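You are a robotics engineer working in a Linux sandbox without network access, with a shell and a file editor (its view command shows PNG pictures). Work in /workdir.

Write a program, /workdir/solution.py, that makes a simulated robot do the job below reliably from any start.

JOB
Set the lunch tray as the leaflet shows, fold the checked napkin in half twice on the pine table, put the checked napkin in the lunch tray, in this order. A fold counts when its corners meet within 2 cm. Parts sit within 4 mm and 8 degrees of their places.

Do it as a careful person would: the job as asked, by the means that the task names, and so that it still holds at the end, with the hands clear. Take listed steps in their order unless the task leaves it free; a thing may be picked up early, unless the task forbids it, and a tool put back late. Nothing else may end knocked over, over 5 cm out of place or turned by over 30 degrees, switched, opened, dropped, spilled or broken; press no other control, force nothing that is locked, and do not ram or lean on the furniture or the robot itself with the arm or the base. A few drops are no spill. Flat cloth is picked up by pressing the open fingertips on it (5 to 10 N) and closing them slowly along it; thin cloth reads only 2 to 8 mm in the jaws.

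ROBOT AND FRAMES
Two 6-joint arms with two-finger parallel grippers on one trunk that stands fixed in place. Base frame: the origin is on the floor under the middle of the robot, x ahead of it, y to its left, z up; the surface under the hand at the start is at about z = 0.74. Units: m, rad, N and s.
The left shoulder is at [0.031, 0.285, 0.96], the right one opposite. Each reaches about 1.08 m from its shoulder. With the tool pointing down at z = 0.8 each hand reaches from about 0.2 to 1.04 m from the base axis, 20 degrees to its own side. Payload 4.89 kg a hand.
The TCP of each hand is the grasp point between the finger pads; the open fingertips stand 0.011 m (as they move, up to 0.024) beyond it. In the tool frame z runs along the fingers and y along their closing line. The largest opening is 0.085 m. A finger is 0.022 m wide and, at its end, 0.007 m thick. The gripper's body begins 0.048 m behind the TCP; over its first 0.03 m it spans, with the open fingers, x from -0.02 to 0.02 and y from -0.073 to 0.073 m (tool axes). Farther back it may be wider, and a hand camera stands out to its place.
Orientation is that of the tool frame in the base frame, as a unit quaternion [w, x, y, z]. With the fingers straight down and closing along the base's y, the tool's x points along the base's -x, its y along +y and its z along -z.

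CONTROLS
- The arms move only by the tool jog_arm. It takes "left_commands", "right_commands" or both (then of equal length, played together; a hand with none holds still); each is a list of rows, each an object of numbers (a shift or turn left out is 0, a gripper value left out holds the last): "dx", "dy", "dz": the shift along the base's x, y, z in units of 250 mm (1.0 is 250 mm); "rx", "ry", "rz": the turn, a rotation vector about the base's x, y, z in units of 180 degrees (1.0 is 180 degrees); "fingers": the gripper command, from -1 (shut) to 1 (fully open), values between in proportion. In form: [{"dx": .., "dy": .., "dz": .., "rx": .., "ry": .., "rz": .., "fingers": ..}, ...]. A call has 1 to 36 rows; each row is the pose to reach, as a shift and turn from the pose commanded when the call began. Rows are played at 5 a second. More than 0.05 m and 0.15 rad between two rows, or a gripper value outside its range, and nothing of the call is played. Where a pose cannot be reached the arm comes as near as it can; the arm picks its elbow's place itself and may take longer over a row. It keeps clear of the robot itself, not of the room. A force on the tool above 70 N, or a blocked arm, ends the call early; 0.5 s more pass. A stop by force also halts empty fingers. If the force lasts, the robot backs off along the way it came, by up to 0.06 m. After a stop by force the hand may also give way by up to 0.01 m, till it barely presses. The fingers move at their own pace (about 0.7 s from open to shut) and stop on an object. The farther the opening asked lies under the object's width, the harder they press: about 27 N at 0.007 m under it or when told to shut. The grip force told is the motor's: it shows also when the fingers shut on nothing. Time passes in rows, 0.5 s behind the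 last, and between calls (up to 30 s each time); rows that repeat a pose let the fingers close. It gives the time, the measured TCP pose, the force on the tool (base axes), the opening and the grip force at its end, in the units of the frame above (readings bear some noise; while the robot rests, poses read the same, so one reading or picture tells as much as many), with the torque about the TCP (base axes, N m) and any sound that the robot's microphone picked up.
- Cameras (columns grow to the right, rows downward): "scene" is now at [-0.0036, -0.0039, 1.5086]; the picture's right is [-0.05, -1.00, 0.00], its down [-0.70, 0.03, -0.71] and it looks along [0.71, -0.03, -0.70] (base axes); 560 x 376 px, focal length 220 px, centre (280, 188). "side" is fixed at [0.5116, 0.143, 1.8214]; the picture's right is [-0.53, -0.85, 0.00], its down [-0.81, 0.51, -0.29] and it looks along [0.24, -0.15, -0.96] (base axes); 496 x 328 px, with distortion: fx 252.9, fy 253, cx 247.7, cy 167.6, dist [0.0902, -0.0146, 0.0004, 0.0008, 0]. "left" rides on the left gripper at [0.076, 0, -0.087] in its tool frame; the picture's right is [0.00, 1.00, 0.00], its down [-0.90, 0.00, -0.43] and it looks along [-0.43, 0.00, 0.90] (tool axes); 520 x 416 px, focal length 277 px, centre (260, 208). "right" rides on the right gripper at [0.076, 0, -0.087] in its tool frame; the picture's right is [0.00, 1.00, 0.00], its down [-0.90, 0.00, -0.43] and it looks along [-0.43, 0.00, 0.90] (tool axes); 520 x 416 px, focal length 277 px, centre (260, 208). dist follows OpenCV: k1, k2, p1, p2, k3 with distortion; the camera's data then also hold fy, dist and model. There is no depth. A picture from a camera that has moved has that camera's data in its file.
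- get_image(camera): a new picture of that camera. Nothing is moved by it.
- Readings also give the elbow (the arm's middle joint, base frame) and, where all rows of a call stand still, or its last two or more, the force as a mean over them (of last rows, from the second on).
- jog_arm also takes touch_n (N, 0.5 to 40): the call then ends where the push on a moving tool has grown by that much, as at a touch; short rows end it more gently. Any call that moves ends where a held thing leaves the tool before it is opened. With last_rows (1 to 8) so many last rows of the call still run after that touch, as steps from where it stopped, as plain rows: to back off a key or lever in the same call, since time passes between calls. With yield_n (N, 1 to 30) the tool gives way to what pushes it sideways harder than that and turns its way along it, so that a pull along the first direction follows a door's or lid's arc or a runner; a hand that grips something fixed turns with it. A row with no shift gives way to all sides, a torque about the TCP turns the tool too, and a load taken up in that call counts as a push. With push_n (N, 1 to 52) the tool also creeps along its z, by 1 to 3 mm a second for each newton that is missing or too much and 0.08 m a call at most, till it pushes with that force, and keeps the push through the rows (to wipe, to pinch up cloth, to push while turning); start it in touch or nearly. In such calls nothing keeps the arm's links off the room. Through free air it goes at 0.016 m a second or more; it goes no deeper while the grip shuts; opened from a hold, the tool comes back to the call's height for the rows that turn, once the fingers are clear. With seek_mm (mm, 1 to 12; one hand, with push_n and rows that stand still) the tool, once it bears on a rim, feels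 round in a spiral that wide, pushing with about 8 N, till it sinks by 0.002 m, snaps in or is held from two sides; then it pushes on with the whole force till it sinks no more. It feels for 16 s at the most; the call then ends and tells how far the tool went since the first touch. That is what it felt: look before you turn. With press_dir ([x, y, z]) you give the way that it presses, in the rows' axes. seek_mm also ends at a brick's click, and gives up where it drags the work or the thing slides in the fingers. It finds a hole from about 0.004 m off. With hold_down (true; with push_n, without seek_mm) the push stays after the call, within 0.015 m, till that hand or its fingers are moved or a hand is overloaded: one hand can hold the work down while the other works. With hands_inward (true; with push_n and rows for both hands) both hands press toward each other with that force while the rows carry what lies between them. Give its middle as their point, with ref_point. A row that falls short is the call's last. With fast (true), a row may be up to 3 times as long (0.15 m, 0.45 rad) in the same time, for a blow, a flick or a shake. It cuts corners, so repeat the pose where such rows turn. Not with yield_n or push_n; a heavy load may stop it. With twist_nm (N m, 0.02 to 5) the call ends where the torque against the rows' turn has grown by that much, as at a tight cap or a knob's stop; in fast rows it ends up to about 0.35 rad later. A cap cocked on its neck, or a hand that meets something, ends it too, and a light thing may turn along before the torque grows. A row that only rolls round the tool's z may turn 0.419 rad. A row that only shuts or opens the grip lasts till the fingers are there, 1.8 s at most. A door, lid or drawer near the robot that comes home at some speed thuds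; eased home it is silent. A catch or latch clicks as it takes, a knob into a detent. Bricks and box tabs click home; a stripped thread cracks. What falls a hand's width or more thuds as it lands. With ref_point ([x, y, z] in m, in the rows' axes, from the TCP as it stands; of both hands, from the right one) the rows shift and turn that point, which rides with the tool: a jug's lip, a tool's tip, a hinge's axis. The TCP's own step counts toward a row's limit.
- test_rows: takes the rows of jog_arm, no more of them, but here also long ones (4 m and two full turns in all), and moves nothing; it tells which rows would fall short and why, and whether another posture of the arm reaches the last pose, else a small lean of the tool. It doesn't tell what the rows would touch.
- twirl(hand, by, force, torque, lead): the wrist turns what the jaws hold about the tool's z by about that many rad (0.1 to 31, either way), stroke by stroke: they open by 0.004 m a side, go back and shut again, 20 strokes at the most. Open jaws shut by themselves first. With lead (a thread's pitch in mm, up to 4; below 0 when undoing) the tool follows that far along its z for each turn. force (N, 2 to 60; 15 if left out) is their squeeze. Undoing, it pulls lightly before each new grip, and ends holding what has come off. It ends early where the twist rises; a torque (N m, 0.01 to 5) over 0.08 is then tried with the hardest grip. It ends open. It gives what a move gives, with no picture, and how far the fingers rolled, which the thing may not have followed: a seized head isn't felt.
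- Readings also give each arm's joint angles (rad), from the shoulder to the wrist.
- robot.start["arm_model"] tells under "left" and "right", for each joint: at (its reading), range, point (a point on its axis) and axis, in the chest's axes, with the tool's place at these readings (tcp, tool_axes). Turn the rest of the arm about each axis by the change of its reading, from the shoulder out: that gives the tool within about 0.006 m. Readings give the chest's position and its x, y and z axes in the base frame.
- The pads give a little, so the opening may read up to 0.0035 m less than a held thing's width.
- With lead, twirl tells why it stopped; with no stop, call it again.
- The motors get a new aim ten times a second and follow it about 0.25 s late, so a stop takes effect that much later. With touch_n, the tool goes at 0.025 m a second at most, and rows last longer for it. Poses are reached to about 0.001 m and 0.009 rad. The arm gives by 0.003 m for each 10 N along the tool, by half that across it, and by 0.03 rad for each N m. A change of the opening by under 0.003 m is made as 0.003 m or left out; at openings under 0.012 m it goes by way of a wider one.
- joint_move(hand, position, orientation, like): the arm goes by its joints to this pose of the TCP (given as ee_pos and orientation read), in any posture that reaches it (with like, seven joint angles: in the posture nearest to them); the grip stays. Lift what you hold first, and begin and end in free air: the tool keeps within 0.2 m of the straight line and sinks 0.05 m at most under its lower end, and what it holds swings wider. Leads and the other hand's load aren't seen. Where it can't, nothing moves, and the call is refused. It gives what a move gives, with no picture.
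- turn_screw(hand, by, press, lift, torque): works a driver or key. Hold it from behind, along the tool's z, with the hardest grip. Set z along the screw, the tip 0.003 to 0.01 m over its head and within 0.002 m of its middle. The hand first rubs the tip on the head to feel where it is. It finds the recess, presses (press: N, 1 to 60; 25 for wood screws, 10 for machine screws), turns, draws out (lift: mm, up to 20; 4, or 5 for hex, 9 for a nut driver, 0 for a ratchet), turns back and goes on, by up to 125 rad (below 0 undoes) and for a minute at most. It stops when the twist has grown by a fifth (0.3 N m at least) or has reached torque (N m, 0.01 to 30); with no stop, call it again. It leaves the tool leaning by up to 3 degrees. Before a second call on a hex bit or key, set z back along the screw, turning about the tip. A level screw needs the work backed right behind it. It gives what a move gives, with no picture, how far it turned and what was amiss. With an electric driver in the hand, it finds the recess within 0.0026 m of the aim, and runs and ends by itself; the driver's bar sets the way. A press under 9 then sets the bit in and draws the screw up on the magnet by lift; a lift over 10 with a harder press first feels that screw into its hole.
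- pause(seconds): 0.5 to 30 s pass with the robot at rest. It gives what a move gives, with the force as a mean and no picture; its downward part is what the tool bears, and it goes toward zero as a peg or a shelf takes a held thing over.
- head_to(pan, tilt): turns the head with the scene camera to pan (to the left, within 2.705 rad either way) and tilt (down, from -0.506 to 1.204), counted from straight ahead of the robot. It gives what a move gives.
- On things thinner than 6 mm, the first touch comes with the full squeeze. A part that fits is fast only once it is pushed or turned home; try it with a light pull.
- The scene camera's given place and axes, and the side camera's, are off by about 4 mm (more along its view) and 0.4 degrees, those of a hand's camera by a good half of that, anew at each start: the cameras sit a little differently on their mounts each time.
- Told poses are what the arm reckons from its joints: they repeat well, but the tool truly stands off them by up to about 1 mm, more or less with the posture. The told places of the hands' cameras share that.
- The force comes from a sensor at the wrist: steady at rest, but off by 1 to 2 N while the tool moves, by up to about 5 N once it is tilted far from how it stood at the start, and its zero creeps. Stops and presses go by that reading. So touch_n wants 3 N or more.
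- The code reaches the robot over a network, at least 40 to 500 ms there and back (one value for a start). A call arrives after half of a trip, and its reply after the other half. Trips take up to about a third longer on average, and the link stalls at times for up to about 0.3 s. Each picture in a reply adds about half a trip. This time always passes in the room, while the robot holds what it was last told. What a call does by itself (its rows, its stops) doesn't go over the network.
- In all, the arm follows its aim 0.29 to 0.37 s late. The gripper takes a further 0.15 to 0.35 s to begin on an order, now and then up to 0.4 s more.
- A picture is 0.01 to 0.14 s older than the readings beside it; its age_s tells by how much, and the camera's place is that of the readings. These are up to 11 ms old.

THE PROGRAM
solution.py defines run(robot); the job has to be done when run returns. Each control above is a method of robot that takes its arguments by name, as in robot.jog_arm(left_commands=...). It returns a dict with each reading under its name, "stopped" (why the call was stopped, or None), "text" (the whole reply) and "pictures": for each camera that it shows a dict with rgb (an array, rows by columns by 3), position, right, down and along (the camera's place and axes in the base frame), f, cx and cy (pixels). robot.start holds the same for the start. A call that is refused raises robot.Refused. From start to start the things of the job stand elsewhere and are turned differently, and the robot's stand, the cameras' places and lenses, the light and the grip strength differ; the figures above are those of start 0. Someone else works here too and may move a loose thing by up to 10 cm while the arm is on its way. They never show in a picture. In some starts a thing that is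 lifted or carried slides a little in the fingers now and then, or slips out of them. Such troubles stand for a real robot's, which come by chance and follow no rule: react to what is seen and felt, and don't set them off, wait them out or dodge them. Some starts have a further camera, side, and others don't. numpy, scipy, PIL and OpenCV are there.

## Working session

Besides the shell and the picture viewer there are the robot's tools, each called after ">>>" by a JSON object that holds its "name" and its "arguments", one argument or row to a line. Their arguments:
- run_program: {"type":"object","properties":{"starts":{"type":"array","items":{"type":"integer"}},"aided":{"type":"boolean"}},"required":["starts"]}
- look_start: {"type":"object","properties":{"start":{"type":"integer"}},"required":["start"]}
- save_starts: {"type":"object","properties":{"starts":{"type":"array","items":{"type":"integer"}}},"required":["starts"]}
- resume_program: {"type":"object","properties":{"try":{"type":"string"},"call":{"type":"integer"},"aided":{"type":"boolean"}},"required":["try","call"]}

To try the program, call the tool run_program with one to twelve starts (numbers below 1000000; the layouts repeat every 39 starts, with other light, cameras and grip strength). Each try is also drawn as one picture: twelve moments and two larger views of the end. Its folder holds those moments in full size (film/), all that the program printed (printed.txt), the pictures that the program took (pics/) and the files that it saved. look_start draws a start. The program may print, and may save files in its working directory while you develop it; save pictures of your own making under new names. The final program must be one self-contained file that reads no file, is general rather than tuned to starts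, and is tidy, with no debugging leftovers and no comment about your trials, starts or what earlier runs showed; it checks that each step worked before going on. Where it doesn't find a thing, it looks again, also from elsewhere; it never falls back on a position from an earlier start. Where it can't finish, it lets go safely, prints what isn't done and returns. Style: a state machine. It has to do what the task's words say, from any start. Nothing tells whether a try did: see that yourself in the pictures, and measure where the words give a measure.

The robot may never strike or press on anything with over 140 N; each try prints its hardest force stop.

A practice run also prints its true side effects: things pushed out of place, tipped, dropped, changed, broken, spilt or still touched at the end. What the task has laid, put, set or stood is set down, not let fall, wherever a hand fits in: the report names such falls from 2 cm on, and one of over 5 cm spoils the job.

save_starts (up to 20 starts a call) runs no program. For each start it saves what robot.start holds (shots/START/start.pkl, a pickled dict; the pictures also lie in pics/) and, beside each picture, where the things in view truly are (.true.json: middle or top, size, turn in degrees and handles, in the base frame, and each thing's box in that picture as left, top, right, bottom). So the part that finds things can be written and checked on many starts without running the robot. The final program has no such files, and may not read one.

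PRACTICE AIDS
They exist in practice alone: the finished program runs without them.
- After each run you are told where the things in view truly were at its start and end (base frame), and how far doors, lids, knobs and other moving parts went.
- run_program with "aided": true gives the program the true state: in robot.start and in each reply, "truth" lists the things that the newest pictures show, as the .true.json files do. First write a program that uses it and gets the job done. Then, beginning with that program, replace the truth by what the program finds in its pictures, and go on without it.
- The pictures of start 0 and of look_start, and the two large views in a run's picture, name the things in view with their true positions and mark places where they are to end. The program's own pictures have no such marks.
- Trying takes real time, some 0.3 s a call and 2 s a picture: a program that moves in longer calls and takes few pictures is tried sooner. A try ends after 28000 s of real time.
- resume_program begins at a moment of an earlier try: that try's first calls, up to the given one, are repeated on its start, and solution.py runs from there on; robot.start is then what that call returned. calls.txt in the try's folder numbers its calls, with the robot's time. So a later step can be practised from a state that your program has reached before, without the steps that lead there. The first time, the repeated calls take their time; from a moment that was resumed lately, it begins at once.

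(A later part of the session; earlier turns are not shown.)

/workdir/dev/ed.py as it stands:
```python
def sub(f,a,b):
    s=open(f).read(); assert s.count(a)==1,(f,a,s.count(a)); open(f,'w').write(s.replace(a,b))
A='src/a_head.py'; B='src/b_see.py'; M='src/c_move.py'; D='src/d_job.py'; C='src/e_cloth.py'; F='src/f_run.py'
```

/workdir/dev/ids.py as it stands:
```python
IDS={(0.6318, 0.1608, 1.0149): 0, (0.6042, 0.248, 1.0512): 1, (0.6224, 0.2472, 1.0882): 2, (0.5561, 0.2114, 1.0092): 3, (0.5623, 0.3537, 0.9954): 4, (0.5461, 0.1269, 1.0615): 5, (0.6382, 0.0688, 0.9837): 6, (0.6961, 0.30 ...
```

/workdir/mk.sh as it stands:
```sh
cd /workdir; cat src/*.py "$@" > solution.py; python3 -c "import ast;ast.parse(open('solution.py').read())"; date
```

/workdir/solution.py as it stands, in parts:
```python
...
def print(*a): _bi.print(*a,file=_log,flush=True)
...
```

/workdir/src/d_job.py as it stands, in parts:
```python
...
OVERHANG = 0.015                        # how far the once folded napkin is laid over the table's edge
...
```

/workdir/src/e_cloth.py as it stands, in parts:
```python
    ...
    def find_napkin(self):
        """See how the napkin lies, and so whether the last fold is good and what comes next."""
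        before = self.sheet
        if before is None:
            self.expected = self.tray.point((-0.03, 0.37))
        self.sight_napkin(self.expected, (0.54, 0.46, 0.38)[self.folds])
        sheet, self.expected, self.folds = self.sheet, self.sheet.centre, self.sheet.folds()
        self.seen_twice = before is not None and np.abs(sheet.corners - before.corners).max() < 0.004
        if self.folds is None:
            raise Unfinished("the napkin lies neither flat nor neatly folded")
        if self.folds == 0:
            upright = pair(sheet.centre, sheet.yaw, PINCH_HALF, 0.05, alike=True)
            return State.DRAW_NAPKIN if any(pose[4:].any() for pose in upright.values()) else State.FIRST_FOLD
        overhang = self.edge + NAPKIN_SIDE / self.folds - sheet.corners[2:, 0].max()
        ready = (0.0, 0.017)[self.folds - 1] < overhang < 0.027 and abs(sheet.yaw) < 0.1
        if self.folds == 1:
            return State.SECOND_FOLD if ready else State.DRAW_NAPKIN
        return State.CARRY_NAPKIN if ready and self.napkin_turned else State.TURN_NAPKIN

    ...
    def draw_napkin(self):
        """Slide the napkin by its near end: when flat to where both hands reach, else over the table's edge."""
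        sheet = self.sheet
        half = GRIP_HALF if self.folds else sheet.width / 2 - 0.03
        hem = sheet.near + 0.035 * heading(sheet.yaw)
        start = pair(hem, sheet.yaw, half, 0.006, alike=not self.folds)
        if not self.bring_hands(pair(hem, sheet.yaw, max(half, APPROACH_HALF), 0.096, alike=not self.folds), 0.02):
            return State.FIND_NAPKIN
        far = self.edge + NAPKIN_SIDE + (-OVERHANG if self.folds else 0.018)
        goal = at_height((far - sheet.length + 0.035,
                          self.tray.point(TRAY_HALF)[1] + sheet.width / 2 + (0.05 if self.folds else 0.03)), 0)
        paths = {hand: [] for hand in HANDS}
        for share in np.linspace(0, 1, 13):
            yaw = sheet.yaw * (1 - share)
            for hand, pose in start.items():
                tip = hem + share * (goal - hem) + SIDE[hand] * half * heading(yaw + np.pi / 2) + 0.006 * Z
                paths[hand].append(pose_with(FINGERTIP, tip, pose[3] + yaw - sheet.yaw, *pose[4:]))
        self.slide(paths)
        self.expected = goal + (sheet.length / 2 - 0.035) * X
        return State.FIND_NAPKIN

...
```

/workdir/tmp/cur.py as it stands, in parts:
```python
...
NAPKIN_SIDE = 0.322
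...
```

```bash
cd /workdir && cat src/b_see.py
```

```text
# ------------------------------------------------------------------ vision

CONVINCING = {"red": 0.5, "white": 0.58, "clear": 0.38, "green": 0.48, "black": 0.48, "fallen": 0.4}


def ramp(values, low, high):
    """0 at `low`, 1 at `high`, in proportion between them."""
    return np.clip((values - low) / (high - low), 0, 1).astype(np.float32)


def pine_colour(picture):
    """The colour of the table top, against which all other colours are judged."""
    rgb = cv2.blur(picture["rgb"].astype(np.float32), (3, 3)) + 4
    red, green, blue = rgb.transpose(2, 0, 1)
    wood = (green > 0.68 * red) & (green < 0.92 * red) & (blue < 0.75 * green) & (red > 70)
    return np.median(rgb[wood] if wood.sum() > 2000 else rgb.reshape(-1, 3), axis=0)


class Grid:
    """A level raster; rows run along x and columns along y."""

    def __init__(self, low, high, step):
        self.step = step
        self.xy = np.stack(np.meshgrid(np.arange(low[0], high[0], step),
                                       np.arange(low[1], high[1], step), indexing="ij"), axis=-1)

    @classmethod
    def around(cls, point, reach, step):
        return cls(np.subtract(point[:2], reach), np.add(point[:2], reach), step)

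    def points(self, height):
        return np.dstack([self.xy, np.full(self.xy.shape[:2], TABLE + height)])

    def peak(self, score):
        index = np.unravel_index(np.argmax(score), score.shape)
        return at_height(self.xy[index], 0), float(score[index])

    def polar(self, radius):
        """Distance and direction of each cell of a kernel that covers this radius."""
        reach = int(radius / self.step) + 1
        x, y = np.mgrid[-reach:reach + 1, -reach:reach + 1] * self.step
        return np.hypot(x, y), np.arctan2(y, x)


def correlate(image, kernel):
    return cv2.filter2D(image.astype(np.float32), -1, kernel.astype(np.float32),
                        borderType=cv2.BORDER_CONSTANT)


class View:
    """A hand camera's picture, with the hand itself masked out."""

    def __init__(self, picture, gap, pine, mount):
        self.picture = picture
        self.rgb = ((picture["rgb"].astype(np.float32) + 4) / pine).astype(np.float32)
        self.centre = np.array([picture["cx"], picture["cy"]]) - 0.5
        self.free = self.clear_of_hand(gap)
        self.remount(mount)

    def remount(self, mount):
        """Correct the told place of the camera by a shift and a turn on its mount."""
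        axes = np.column_stack([self.picture[key] for key in ("right", "down", "along")])
        self.origin = self.picture["position"] + axes @ mount[:3]
        self.axes = axes @ Rotation.from_rotvec(mount[3:]).as_matrix()

    def clear_of_hand(self, gap):
        free = np.ones(self.rgb.shape[:2], np.uint8)
        tip = 0.0255 - 1.75 * gap ** 2
        for side in (1, -1):
            def section(z, inner, outer, half):
                return [(x, side * y, z) for x in (-half, half) for y in (inner, outer)]
            heel = section(tip - 0.034, gap / 2 - 0.001, gap / 2 + 0.014, 0.013)
            pad = section(tip + 0.001, gap / 2 - 0.001, gap / 2 + 0.008, 0.012) + heel
            link = section(-0.055, 0.01 + gap / 5, 0.05 + gap / 3, 0.021) + heel
            palm = section(-0.05, 0, 0.07, 0.022) + section(-0.075, 0, 0.07, 0.027)
            for corners in (pad, link, palm):
                pixels = self.pixels((np.array(corners) - CAMERA_AT) @ CAMERA_AXES)
                cv2.fillConvexPoly(free, cv2.convexHull(pixels.round().astype(np.int32)), 0)
        return cv2.erode(free, np.ones((3, 3), np.uint8)).astype(np.float32)

    def hide(self, part, foot):
        """Leave out what a part with its foot at this point covers."""
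        ring = (part.radius + 0.001) * circle(16) + foot
        outline = self.project(np.vstack([ring, ring + part.height * Z]))
        cv2.fillConvexPoly(self.free, cv2.convexHull(outline.clip(-3000, 3000).astype(np.int32)), 0)

    def pixels(self, local):
        return self.centre + self.picture["f"] * local[..., :2] / np.maximum(local[..., 2:], 1e-3)

    def project(self, points):
        return self.pixels((points - self.origin) @ self.axes)

    def unproject(self, pixels, height):
        rays = np.concatenate([(pixels - self.centre) / self.picture["f"],
                               np.ones(pixels.shape[:-1] + (1,))], axis=-1) @ self.axes.T
        return self.origin + rays * (TABLE + height - self.origin[2]) / rays[..., 2:]

    def sample(self, points):
        """The colours at a 2-d array of points, and whether each point is in sight."""
        where = self.project(points).astype(np.float32)
        rgb = cv2.remap(self.rgb, where, None, cv2.INTER_CUBIC, borderMode=cv2.BORDER_REPLICATE)
        seen = cv2.remap(self.free, where, None, cv2.INTER_NEAREST, borderValue=0)
        return np.maximum(rgb, 0.02), seen

    def trace(self, points, normals, reach, dark_line=False):
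        """How far along its normal the edge at each point lies, and how clear it is."""
        offsets = np.linspace(-reach, reach, 41)
        lines = points[:, None] + offsets[:, None] * normals[:, None]
        rgb, seen = self.sample(lines)
        per_pixel = 41 / np.linalg.norm(self.project(lines[:, -1]) - self.project(lines[:, 0]), axis=1)
        rgb = cv2.GaussianBlur(np.sqrt(rgb), (0, 1), 0.6 * float(np.median(per_pixel)))
        slope = np.gradient(rgb, axis=1) * per_pixel[:, None, None]
        if dark_line:
            strength = np.gradient(slope[..., 0], axis=1) * per_pixel[:, None]
        else:
            strength = np.linalg.norm(slope, axis=2)
        best = np.argmax((strength * np.exp(-0.5 * (offsets / reach) ** 2))[:, 1:-1], axis=1) + 1
        before, peak, after = (strength[np.arange(len(best)), best + k] for k in (-1, 0, 1))
        fine = np.clip(0.5 * (before - after) / np.minimum(before - 2 * peak + after, -1e-9), -1, 1)
        return offsets[best] + fine * reach / 20, ramp(peak, 0.012, 0.05) * seen.min(axis=1)


def likeness(rgb, colour):
    """How well each pixel fits the named colour, from 0 to 1."""
    red, green, blue = np.moveaxis(np.log(rgb), -1, 0)
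    redness, yellowness = red - green + 0.2, green - blue + 0.36
    grey = ramp(np.abs(redness), 0.12, 0.07) * ramp(np.abs(yellowness), 0.17, 0.09)
    return {
        "red": lambda: ramp(redness, 0.2, 0.35) * ramp(yellowness, 0.18, 0.11),
        "white": lambda: grey * ramp(green, -0.2, 0.05),
        "pale": lambda: ramp(green, 0.0, 0.2),
        "black": lambda: grey * ramp(green, -0.1, -0.5),
        "green": lambda: ramp(redness, 0.08, -0.03) * ramp(yellowness, 0.15, 0.3),
        "gold": lambda: ramp(redness, -0.08, 0.0) * ramp(yellowness, 0.2, 0.4),
        "pine": lambda: ramp(yellowness, 0.14, 0.22) * ramp(np.abs(redness - 0.19), 0.09, 0.05),
        "walnut": lambda: ramp(redness, 0.19, 0.25) * ramp(yellowness, 0.08, 0.14) * ramp(green, -0.1, -0.3),
    }[colour]()


def slopes(image):
    """The image's gradient as complex numbers; squared, they do not tell which side is the brighter."""
    along_x, along_y = np.gradient(cv2.GaussianBlur(image, (0, 0), 0.7), axis=(0, 1))
    return along_x + 1j * along_y


def edge_field(rgb, seen):
    """For each cell, how clear an edge is there (0 to 1), at twice the angle of its normal."""
    squares = slopes(np.sqrt(rgb)) ** 2
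    return squares.sum(axis=2) * seen / (np.abs(squares).sum(axis=2) + 0.03 ** 2)


def outline_evidence(edges, outline):
    """For each cell, the share of an outline round it, given as an edge field, that shows."""
    shown = correlate(edges.real, outline.real) + correlate(edges.imag, outline.imag)
    return np.maximum(shown, 0) / np.abs(outline).sum()


def dark_lines(rgb):
    return ramp(cv2.morphologyEx(np.log(rgb[..., 0]), cv2.MORPH_BLACKHAT, np.ones((5, 5), np.uint8)), 0.1, 0.35)


def share(image, patch):
    """For each cell, the mean of the image over this patch round it."""
    return np.maximum(correlate(image, patch / patch.sum()), 0)


class Tray:
    """Where the tray lies."""

    def __init__(self, centre, yaw):
        self.centre, self.yaw = at_height(centre, 0), yaw

    def point(self, local, height=0.0):
        return self.centre + turn(Z, self.yaw) @ [local[0], local[1], height]

    def local(self, points):
        return (points[..., :2] - self.centre[:2]) @ turn(Z, self.yaw)[:2, :2]

    def ground(self, points, part):
        """The heights on which this part would rest at these points."""
        local, overlap = self.local(points), part.radius / 2
        outside = (np.abs(local) - TRAY_HALF).max(axis=-1)
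        on_block = (local[..., 0] > TRAY_INNER[0] - overlap) | (local[..., 1] < TRAY_INNER[1] + overlap)
        in_pocket = np.any([np.linalg.norm(local - (x, y), axis=-1) < radius - part.radius + 0.004
                            for x, y, radius in (other.pocket for other in PARTS) if radius > part.radius], axis=0)
        return np.select([outside > overlap, in_pocket, on_block, outside > -0.008 - overlap],
                         [0, TRAY_FLOOR, TRAY_TOP, TRAY_WALL], TRAY_FLOOR)

    def outline(self, empty):
        """Points and outward normals of the top edges: the outer sides first, then the inner ones."""
        (far, left), (inner_x, inner_y) = TRAY_HALF, TRAY_INNER
        points, normals = [], []
        for start, end, normal in (((far, -left), (far, left), X), ((-far, -left), (far, -left), -Y),
                                   ((inner_x, inner_y), (inner_x, left), -X),
                                   ((-far, inner_y), (inner_x, inner_y), Y)):
            points.append(np.linspace([*start, 0], [*end, 0], 32)[2:-2])
            normals.append(np.tile(normal, (28, 1)))
        for part in empty:
            points.append(np.array([*part.pocket[:2], 0]) + part.pocket[2] * circle(40))
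            normals.append(-circle(40))
        rotation = turn(Z, self.yaw)
        return np.vstack(points) @ rotation.T + self.centre + TRAY_TOP * Z, np.vstack(normals) @ rotation.T

    def trace(self, view, empty, reach):
        """The outline with its offsets in this view; outer edges count only where their wall is hidden."""
        points, normals = self.outline(empty)
        offsets, clear = view.trace(points, normals, reach)
        clear[:56] *= (((view.origin - points) * normals).sum(axis=1) < 0)[:56]
        return points, normals, offsets, clear

    def fitted(self, view, empty, reaches=(0.006, 0.003, 0.002)):
        """The tray that fits the edges in this view best, and the share of them that agree."""
        tray, agreeing = self, 0.0
        for reach in reaches:
            points, normals, offsets, clear = tray.trace(view, empty, reach)
            if clear.sum() < 25:
                return self, 0.0
            lever = np.cross(points - tray.centre, normals)[:, 2]
            step, residual = robust_solve(np.column_stack([normals[:, :2], lever]), offsets, reach / 5, clear)
            tray = Tray(tray.centre[:2] + step[:2], tray.yaw + step[2])
            agreeing = clear[np.abs(residual) < 0.0007].sum() / clear.sum()
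        return tray, agreeing


def rough_tray(view, grid):
    """Where in the grid the tray's dark wood stands out best from the table, and how well."""
    rgb, seen = view.sample(grid.points(TRAY_TOP))
    wood = (likeness(rgb, "walnut") - likeness(rgb, "pine")) * seen
    distance, angle = grid.polar(0.22)
    found = []
    for yaw in np.arange(-0.4, 0.41, 0.05):
        beyond = np.maximum(np.abs(distance * np.cos(angle - yaw)) - TRAY_HALF[0],
                            np.abs(distance * np.sin(angle - yaw)) - TRAY_HALF[1])
        inside, outside = (beyond < 0) & (beyond > -0.025), (beyond > 0) & (beyond < 0.025)
        centre, score = grid.peak(correlate(wood, inside / inside.sum() - outside / outside.sum()))
        found.append((Tray(centre, yaw), score))
    return max(found, key=lambda candidate: candidate[1])


def search_tray(view, empty):
    """Find the tray anywhere on the table; None if it does not show."""
    tray, score = rough_tray(view, Grid((0.35, -0.75), (1.25, 0.45), 0.003))
    tray, agreeing = tray.fitted(view, empty, (0.012, 0.008, 0.005, 0.003))
    return tray if score > 0.5 and agreeing > 0.35 else None


def calibrate(views, tray):
    """The camera's error on its mount that makes all views of the empty tray agree, and the tray."""
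    def misfit(values):
        points, normals = Tray(values[6:8], values[8]).outline(PARTS)
        for view in views:
            view.remount(values[:6])
        return np.concatenate([((view.unproject(pixels, TRAY_TOP) - points) * normals).sum(axis=1)
                               for view, (pixels, _) in zip(views, marks)])

    def cost(values, weights):
        return np.r_[misfit(values) * weights / 0.003, values[:3] / 0.002, values[3:6] / 0.004]

    guess = np.r_[np.zeros(6), tray.centre[:2], tray.yaw]
    starts = [rough_tray(view, Grid.around(tray.centre, 0.22, 0.003))[0] for view in views]
    for least in (0.25, 0.4, 0.5):
        marks = []
        for view, start in zip(views, starts):
            fit, agreeing = start.fitted(view, PARTS, (0.01, 0.006, 0.003))
            points, normals, offsets, clear = fit.trace(view, PARTS, 0.003)
            marks.append((view.project(points + offsets[:, None] * normals), clear * (agreeing > least)))
        for width in (0.005, 0.002, 0.001, 0.001):
            weights = np.concatenate([clear for _, clear in marks]) / (1 + (misfit(guess) / width) ** 2)
            guess = least_squares(cost, guess, args=(weights,), x_scale=0.001).x
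        misfit(guess)
        starts = [Tray(guess[6:8], guess[8])] * len(views)
    return guess[:6], starts[0]


def part_evidence(view, part, grid, foot):
    """For each cell, how much it looks as if the part stood there, and how well that shows."""
    height, radius = part.rim
    rgb, seen = view.sample(grid.points(foot + height))
    distance, angle = grid.polar(radius + 0.008)
    ring, disc = np.exp(-0.5 * ((distance - radius) / 0.0012) ** 2), distance < 0.8 * radius
    in_sight = share(seen, ring)
    rim = outline_evidence(edge_field(rgb, seen), ring * np.exp(2j * angle)) / np.maximum(in_sight, 0.6)
    if part.colour == "clear":
        colour = share(dark_lines(rgb) * seen, np.abs(distance - radius) < 0.0012) / np.maximum(in_sight, 0.6)
    elif part.colour == "green":
        cap = share(likeness(rgb, "gold") * seen, disc)
        rgb, seen = view.sample(grid.points(foot + 0.08))
        colour = cap * ramp(share(likeness(rgb, "green") * seen, distance < 0.021), 0.03, 0.25)
    else:
        match = likeness(rgb, part.colour) * seen
        around = (distance > radius + 0.003) & (distance < radius + 0.008)
        colour = share(match, disc) * ramp(share(match, around), 0.8, 0.3)
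    return np.sqrt(rim * colour), ramp(in_sight, 0.5, 0.9)


def search_part(views, part, grid, tray, allowed=True):
    """The foot of the upright part by all these views together; None if it does not show."""
    ground = tray.ground(grid.xy, part)
    best, found = CONVINCING[part.colour], None
    for level in np.unique(ground):
        evidence = [part_evidence(view, part, grid, level) for view in views]
        score = sum(score * sight for score, sight in evidence) / (sum(sight for _, sight in evidence) + 0.2)
        place, top = grid.peak(score * (allowed & (ground == level)))
        if top > best:
            best, found = top, at_height(place, level)
    return found


def fallen_evidence(view, part, grid, level):
    """For one heading of its top after another, how much each cell looks like the middle of the fallen part."""
    ends, radii, colours = zip(*part.bands)
    rgb, seen = view.sample(grid.points(level + part.radius))
    edges, matches = edge_field(rgb, seen), {"clear": dark_lines(rgb) * seen}
    rgb, seen = view.sample(grid.points(level + 1.8 * part.radius))
    matches.update({colour: likeness(rgb, colour) * seen for colour in set(colours) - {"clear", None}})
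    distance, angle = grid.polar(part.height / 2 + 0.016)
    for direction in np.radians(np.arange(0, 360, 5)):
        along, across = part.height / 2 + distance * np.cos(angle - direction), distance * np.sin(angle - direction)
        inside = np.interp(along, ends, radii) - np.abs(across)
        body = ramp(np.minimum(inside, np.minimum(along, part.height - along)), -grid.step / 2, grid.step / 2)
        strips = [inside > 0.005]
        if part.colour == "clear":          # glass shows only as a dark line down each side
            strips = [(np.abs(inside - 0.002) < 0.002) & (side * across > 0) for side in (1, -1)]
        fits = [share(matches[colour], strip & (along > start) & (along < end))
                for start, end, colour in zip((0, *ends), ends, colours) if colour for strip in strips]
        yield direction, np.sqrt(outline_evidence(edges, slopes(body) ** 2) * np.prod(fits, axis=0) ** (1 / len(fits)))


def search_fallen(view, part, grid, tray, allowed):
    """The point under the middle of the part and the heading of its top, if it looks fallen rather than upright."""
    ground = tray.ground(grid.xy, part)
    upright = sum(part_evidence(view, part, grid, level)[0] * (ground == level) for level in np.unique(ground))
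    upright = cv2.dilate(upright, np.ones((31, 31)))
    best, found = CONVINCING["fallen"], None
    for level in np.unique(ground):
        for direction, score in fallen_evidence(view, part, grid, level):
            place, top = grid.peak(score * (allowed & (ground == level) & (score > upright)))
            if top > best:
                best, found = top, (at_height(place, level), direction)
    return found


def measure_part(view, part, foot):
    """Fit the part's rim near `foot` (a point under it): the foot, the error of size, the share that fits."""
    height, radius = part.rim
    foot, swell, agreeing = np.array(foot), 0.0, 0.0
    normals = circle(72)
    shown = np.ones(72)
    if height < part.height:            # a dome: towards the camera its body hides the outline
        towards = (view.origin - foot) * [1, 1, 0]
        shown = normals @ towards < 0.45 * np.linalg.norm(towards)
    for reach in (0.005, 0.003, 0.002):
        points = foot + height * Z + (radius + swell) * normals
        offsets, clear = view.trace(points, normals, reach, dark_line=part.colour == "clear")
        clear = clear * shown
        if clear.sum() < 10:
            return foot, swell, 0.0
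        step, residual = robust_solve(np.column_stack([normals[:, :2], np.ones(72)]), offsets, reach / 6, clear)
        foot[:2] += step[:2]
        swell += step[2]
        agreeing = clear[np.abs(residual) < 0.0005].sum() / shown.sum()
    return foot, swell, agreeing


def sighted_foot(view, part, foot):
    """The part's foot as measured near `foot`; None if its rim does not show there."""
    foot, swell, agreeing = measure_part(view, part, foot)
    return foot if agreeing > 0.45 and abs(swell) < 0.0012 else None


def table_region(views, grid):
    """The cells of the grid that lie on the pine table."""
    wood = np.zeros(grid.xy.shape[:2], bool)
    for view in views:
        rgb, seen = view.sample(grid.points(0))
        wood |= np.maximum(likeness(rgb, "pine"), likeness(rgb, "walnut")) * seen > 0.5
    wood = cv2.morphologyEx(wood.astype(np.uint8), cv2.MORPH_OPEN, np.ones((5, 5), np.uint8))
    region = np.zeros_like(wood)
    patches = cv2.findContours(wood, cv2.RETR_EXTERNAL, cv2.CHAIN_APPROX_SIMPLE)[0]
    if patches:
        cv2.fillConvexPoly(region, cv2.convexHull(max(patches, key=cv2.contourArea)), 1)
    return region > 0


def near_edge(views):
    """The x of the table's near edge, by the views from above the table; None if it does not show."""
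    grid = Grid((0.3, -0.6), (0.85, 0.5), 0.001)
    found = []
    for view in views:
        rgb, seen = view.sample(grid.points(0))
        wood = cv2.blur(likeness(rgb, "pine") * seen, (1, 3))
        step = correlate(wood - (1 - wood) * seen, np.r_[-np.ones(15), 0, np.ones(15)][:, None] / 30)
        edge = grid.xy[step.argmax(axis=0), 0, 0][step.max(axis=0) > 0.85]
        found += list(edge[edge < view.origin[0] - 0.02])
    return float(np.median(found)) + grid.step if len(found) >= 50 else None


def cloth_mask(view, grid):
    """The cells of a millimetre grid that show checked cloth, and those in sight."""
    rgb, seen = view.sample(grid.points(0.002))
    red, green, blue = np.moveaxis(np.log(cv2.blur(rgb, (3, 3))), -1, 0)
    undyed = (green - blue < -0.2) & (seen > 0)
    checks = cv2.morphologyEx((undyed & (red - green > 0.06)).astype(np.uint8), cv2.MORPH_OPEN, np.ones((5, 5)))
    near_checks = cv2.dilate(checks, cv2.getStructuringElement(cv2.MORPH_ELLIPSE, (45, 45))) > 0
    cloth = (undyed & near_checks & ((red - green > -0.02) | (green > -0.25))).astype(np.uint8)
    for operation in (cv2.MORPH_CLOSE, cv2.MORPH_OPEN):
        cloth = cv2.morphologyEx(cloth, operation, np.ones((5, 5)))
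    return cloth, seen


def napkin_outline(view, edge):
    """Points round as much of the checked napkin as lies beyond the table's edge; None if it does not show."""
    grid = Grid((edge + 0.003, -0.45), (edge + 0.65, 0.75), 0.001)
    patches = cv2.findContours(cloth_mask(view, grid)[0], cv2.RETR_EXTERNAL, cv2.CHAIN_APPROX_NONE)[0]
    largest = max(patches, key=cv2.contourArea, default=None)
    if largest is None or cv2.contourArea(largest) < 4000:
        return None
    return grid.points(0)[largest[:, 0, 1], largest[:, 0, 0]]


class Sheet:
    """The napkin's outline, taken as a four-cornered sheet."""

    def __init__(self, outline):
        flat = (1000 * outline[:, :2]).astype(np.float32)
        box = cv2.minAreaRect(flat)
        yaw = (np.radians(box[2]) + np.pi / 4) % (np.pi / 2) - np.pi / 4
        corners = []
        for diagonal in (heading(yaw + np.pi * k / 4) for k in (3, 5, 7, 1)):
            out = outline @ diagonal
            tip = outline[out > out.max() - 0.008].mean(axis=0)
            corners.append(tip + (0.5 * (out.max() - tip @ diagonal) + 0.003) * diagonal)
        self.corners = near_left, near_right, far_right, far_left = np.array(corners)
        self.centre = self.corners.mean(axis=0)
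        self.near, self.far = (near_left + near_right) / 2, (far_left + far_right) / 2
        self.yaw = np.arctan2(*(self.far - self.near)[1::-1])
        self.length = np.linalg.norm(self.far - self.near)
        self.width = np.linalg.norm(near_left + far_left - near_right - far_right) / 2
        self.filled = cv2.contourArea(flat) / (box[1][0] * box[1][1])

    def folds(self):
        """How often the napkin is folded in half, judged by its size; None if it fits no neat fold."""
        for count, (length, width) in enumerate(np.array([(1, 1), (1, 0.5), (0.5, 0.5)]) * NAPKIN_SIDE):
            if -0.07 < self.length - length < 0.02 and abs(self.width - width) < 0.02 and self.filled > 0.82:
                return count
        return None

    def still_there(self, view, margin):
        """Whether the cloth still covers its place, but for this margin, as far as the view shows it."""
        grid = Grid.around(self.centre, 0.25, 0.001)
        rgb, seen = view.sample(grid.points(0.002))
        place = np.zeros(seen.shape, np.uint8)
        cv2.fillConvexPoly(place, ((self.corners[:, :2] - grid.xy[0, 0]) / grid.step)[:, ::-1].astype(np.int32), 1)
        inner = cv2.distanceTransform(place, cv2.DIST_L2, 3) * grid.step > margin
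        return (likeness(cv2.blur(rgb, (5, 5)), "pine") * seen)[inner].sum() < 300


def far_end(outline):
    """The middle of the far end of a strip that runs away from the robot."""
    end = outline[outline[:, 0] > outline[:, 0].max() - 0.05]
    middle = (end[:, 1].min() + end[:, 1].max()) / 2
    aside = np.abs(end[:, 1] - middle)
    x = np.median(end[aside < 0.06, 0])
    sides = end[(aside > 0.06) & (end[:, 0] < x - 0.008), 1]
    return at_height((x, (np.median(sides[sides < middle]) + np.median(sides[sides > middle])) / 2), 0)
```

```bash
cd /workdir && python3 - <<'E'
import sys; sys.path.insert(0,'dev')
from ed import *
sub(C, """        ready = (0.0, 0.017)[self.folds - 1] < overhang < 0.027 and abs(sheet.yaw) < 0.1
""", """        least, most = (0.0, 0.019) if self.folds == 1 else (0.017, 0.027)
        ready = least < overhang < most and abs(sheet.yaw) < 0.1
""")
sub(C, "far = self.edge + NAPKIN_SIDE + (-OVERHANG if self.folds else 0.018)", "far = self.edge + NAPKIN_SIDE + (-0.01 if self.folds else 0.018)")
E
cat dev/exp29.py; cat dev/clothonly.py; sh mk.sh dev/wrap.py dev/ids.py dev/clothonly.py dev/exp29.py
```

```text
_ff=Job.first_fold
def _ff2(self):
    global OVERHANG
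    o=OVERHANG; OVERHANG=TUNE.get('over',o); r=_ff(self); OVERHANG=o; return r
Job.first_fold=_ff2
VARIANTS.update({5:dict(over=-0.006),1:dict(over=-0.008),29:dict(over=0.036),12:dict(over=0.034),17:dict(over=-0.005)})
def _skip(self):
    self.part=None; return State.FIND_NAPKIN
Job.next_part=_skip
Job.locate_parts=lambda self,views,parts: []
Job.check_tray=lambda self: State.DONE
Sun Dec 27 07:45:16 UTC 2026
```

>>> {"name": "run_program", "arguments": {
  "starts": [12,29],
  "aided": true
}}

```text
start 12: the program ran to its end; ended at 303 s after 103 calls; force stops 0; side effects: none; picture: runs/068_start12/film.png
truly, at the start (base frame, m): olive jar middle [0.698, -0.07, 0.766], turned -90.0 degrees; tiramisu jar middle [0.706, -0.006, 0.771], turned -104.0 degrees; small glass middle [0.761, -0.367, 0.777], turned 0.0 degrees; lemonade bottle middle [0.853, -0.308, 0.809], turned 100.0 degrees; salt cellar middle [0.931, -0.274, 0.768], turned -76.0 degrees; pepper pot middle [0.695, -0.166, 0.768], turned 124.0 degrees; checked napkin middle [0.874, 0.277, 0.74], its own corners [[0.759, 0.484, 0.741], [0.673, 0.172, 0.741], [0.982, 0.079, 0.741], [1.069, 0.391, 0.741]], 100% lying open; pine table top [0.992, 0.13, 0.74], turned -90.0 degrees; lunch tray top [0.863, -0.073, 0.746], turned -90.0 degrees
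truly, at the end (base frame, m): olive jar middle [0.698, -0.07, 0.766], turned -90.0 degrees; tiramisu jar middle [0.701, -0.006, 0.771], turned -104.0 degrees; small glass middle [0.761, -0.367, 0.777], turned 0.0 degrees; lemonade bottle middle [0.853, -0.308, 0.809], turned 100.0 degrees; salt cellar middle [0.931, -0.274, 0.768], turned -76.0 degrees; pepper pot middle [0.695, -0.166, 0.768], turned 124.0 degrees; checked napkin middle [0.854, -0.072, 0.75], its own corners [[0.775, -0.154, 0.748], [0.778, -0.155, 0.748], [0.78, -0.154, 0.75], [0.784, -0.146, 0.747]], 27% lying open; pine table top [0.992, 0.13, 0.74], turned -90.0 degrees; lunch tray top [0.863, -0.073, 0.746], turned -90.0 degrees; lunch tray middle [0.894, -0.095, 0.754], turned -90.0 degrees

start 29: the program ran to its end; ended at 290 s after 102 calls; force stops 0; side effects: none; picture: runs/068_start29/film.png
truly, at the start (base frame, m): olive jar middle [0.62, -0.094, 0.766], turned 97.0 degrees; tiramisu jar middle [0.655, 0.077, 0.771], turned 8.0 degrees; small glass middle [0.891, -0.256, 0.777], turned 60.0 degrees; lemonade bottle middle [0.677, -0.243, 0.809], turned -126.0 degrees; salt cellar middle [0.784, -0.228, 0.768], turned 170.0 degrees; pepper pot middle [0.752, -0.359, 0.768], turned 155.0 degrees; checked napkin middle [0.785, 0.317, 0.74], its own corners [[0.624, 0.489, 0.741], [0.616, 0.166, 0.741], [0.938, 0.152, 0.741], [0.946, 0.475, 0.741]], 100% lying open; pine table top [0.942, 0.18, 0.74], turned -90.0 degrees; lunch tray top [0.813, -0.023, 0.746], turned -90.0 degrees; red connector middle [0.627, -0.834, 0.748], turned -3.0 degrees; blue connector middle [0.673, -0.834, 0.748], turned -3.0 degrees
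truly, at the end (base frame, m): olive jar middle [0.62, -0.094, 0.766], turned 97.0 degrees; tiramisu jar middle [0.655, 0.077, 0.771], turned 8.0 degrees; small glass middle [0.891, -0.256, 0.777], turned 60.0 degrees; lemonade bottle middle [0.677, -0.243, 0.809], turned -126.0 degrees; salt cellar middle [0.784, -0.228, 0.768], turned 170.0 degrees; pepper pot middle [0.752, -0.359, 0.768], turned 155.0 degrees; checked napkin middle [0.807, -0.023, 0.749], its own corners [[0.723, -0.106, 0.748], [0.736, -0.104, 0.748], [0.739, -0.104, 0.75], [0.731, -0.096, 0.747]], 26% lying open; pine table top [0.942, 0.18, 0.74], turned -90.0 degrees; lunch tray top [0.813, -0.023, 0.746], turned -90.0 degrees; lunch tray middle [0.844, -0.045, 0.754], turned -90.0 degrees
```

```bash
cd /workdir && sh mk.sh && cp solution.py tmp/final_069.py && rm -rf tmp/src_069 && cp -r src tmp/src_069 && awk 'length>120{print FILENAME": "FNR": "length}' solution.py; python3 -m pyflakes solution.py 2>&1 | head; grep -n "open(\|truth\|TUNE" solution.py; ls dev; python3 -c "print([(s,s%39) for s in range(3019,3055)])"
```

```text
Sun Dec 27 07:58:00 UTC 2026
python3.13: No module named pyflakes
base0.py
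base1.py
cl.py
cl2.py
clothonly.py
data.py
drop.py
ed.py
exp10.py
exp11.py
exp12.py
exp13.py
exp14.py
exp15.py
exp16.py
exp17.py
exp18.py
exp19.py
exp2.py
exp20.py
exp21.py
exp22.py
exp23.py
exp24.py
exp25.py
exp26.py
exp27.py
exp28.py
exp29.py
exp3.py
exp4.py
exp5.py
exp6.py
exp7.py
exp8.py
exp9.py
fail.py
flat.py
hem.py
ids.py
it1.py
it2.py
kin.py
leftcam.py
mont.py
pinch.py
pm.py
r.sh
rel.py
res.sh
resume.py
show.py
t_bot.py
t_cal.py
t_carry.py
t_edge.py
t_force.py
t_geo.py
t_hov.py
t_inp.py
t_leaf.py
t_ly0.py
t_ly1.py
t_ly2.py
t_ly3.py
t_ly4.py
t_ly5.py
t_mar.py
t_mar2.py
t_meas.py
t_nap.py
t_part.py
t_pin.py
t_reach.py
t_sheet.py
t_slide.py
t_still.py
t_tray.py
top.py
vis.py
wrap.py
[(3019, 16), (3020, 17), (3021, 18), (3022, 19), (3023, 20), (3024, 21), (3025, 22), (3026, 23), (3027, 24), (3028, 25), (3029, 26), (3030, 27), (3031, 28), (3032, 29), (3033, 30), (3034, 31), (3035, 32), (3036, 33), (3037, 34), (3038, 35), (3039, 36), (3040, 37), (3041, 38), (3042, 0), (3043, 1), (3044, 2), (3045, 3), (3046, 4), (3047, 5), (3048, 6), (3049, 7), (3050, 8), (3051, 9), (3052, 10), (3053, 11), (3054, 12)]
```

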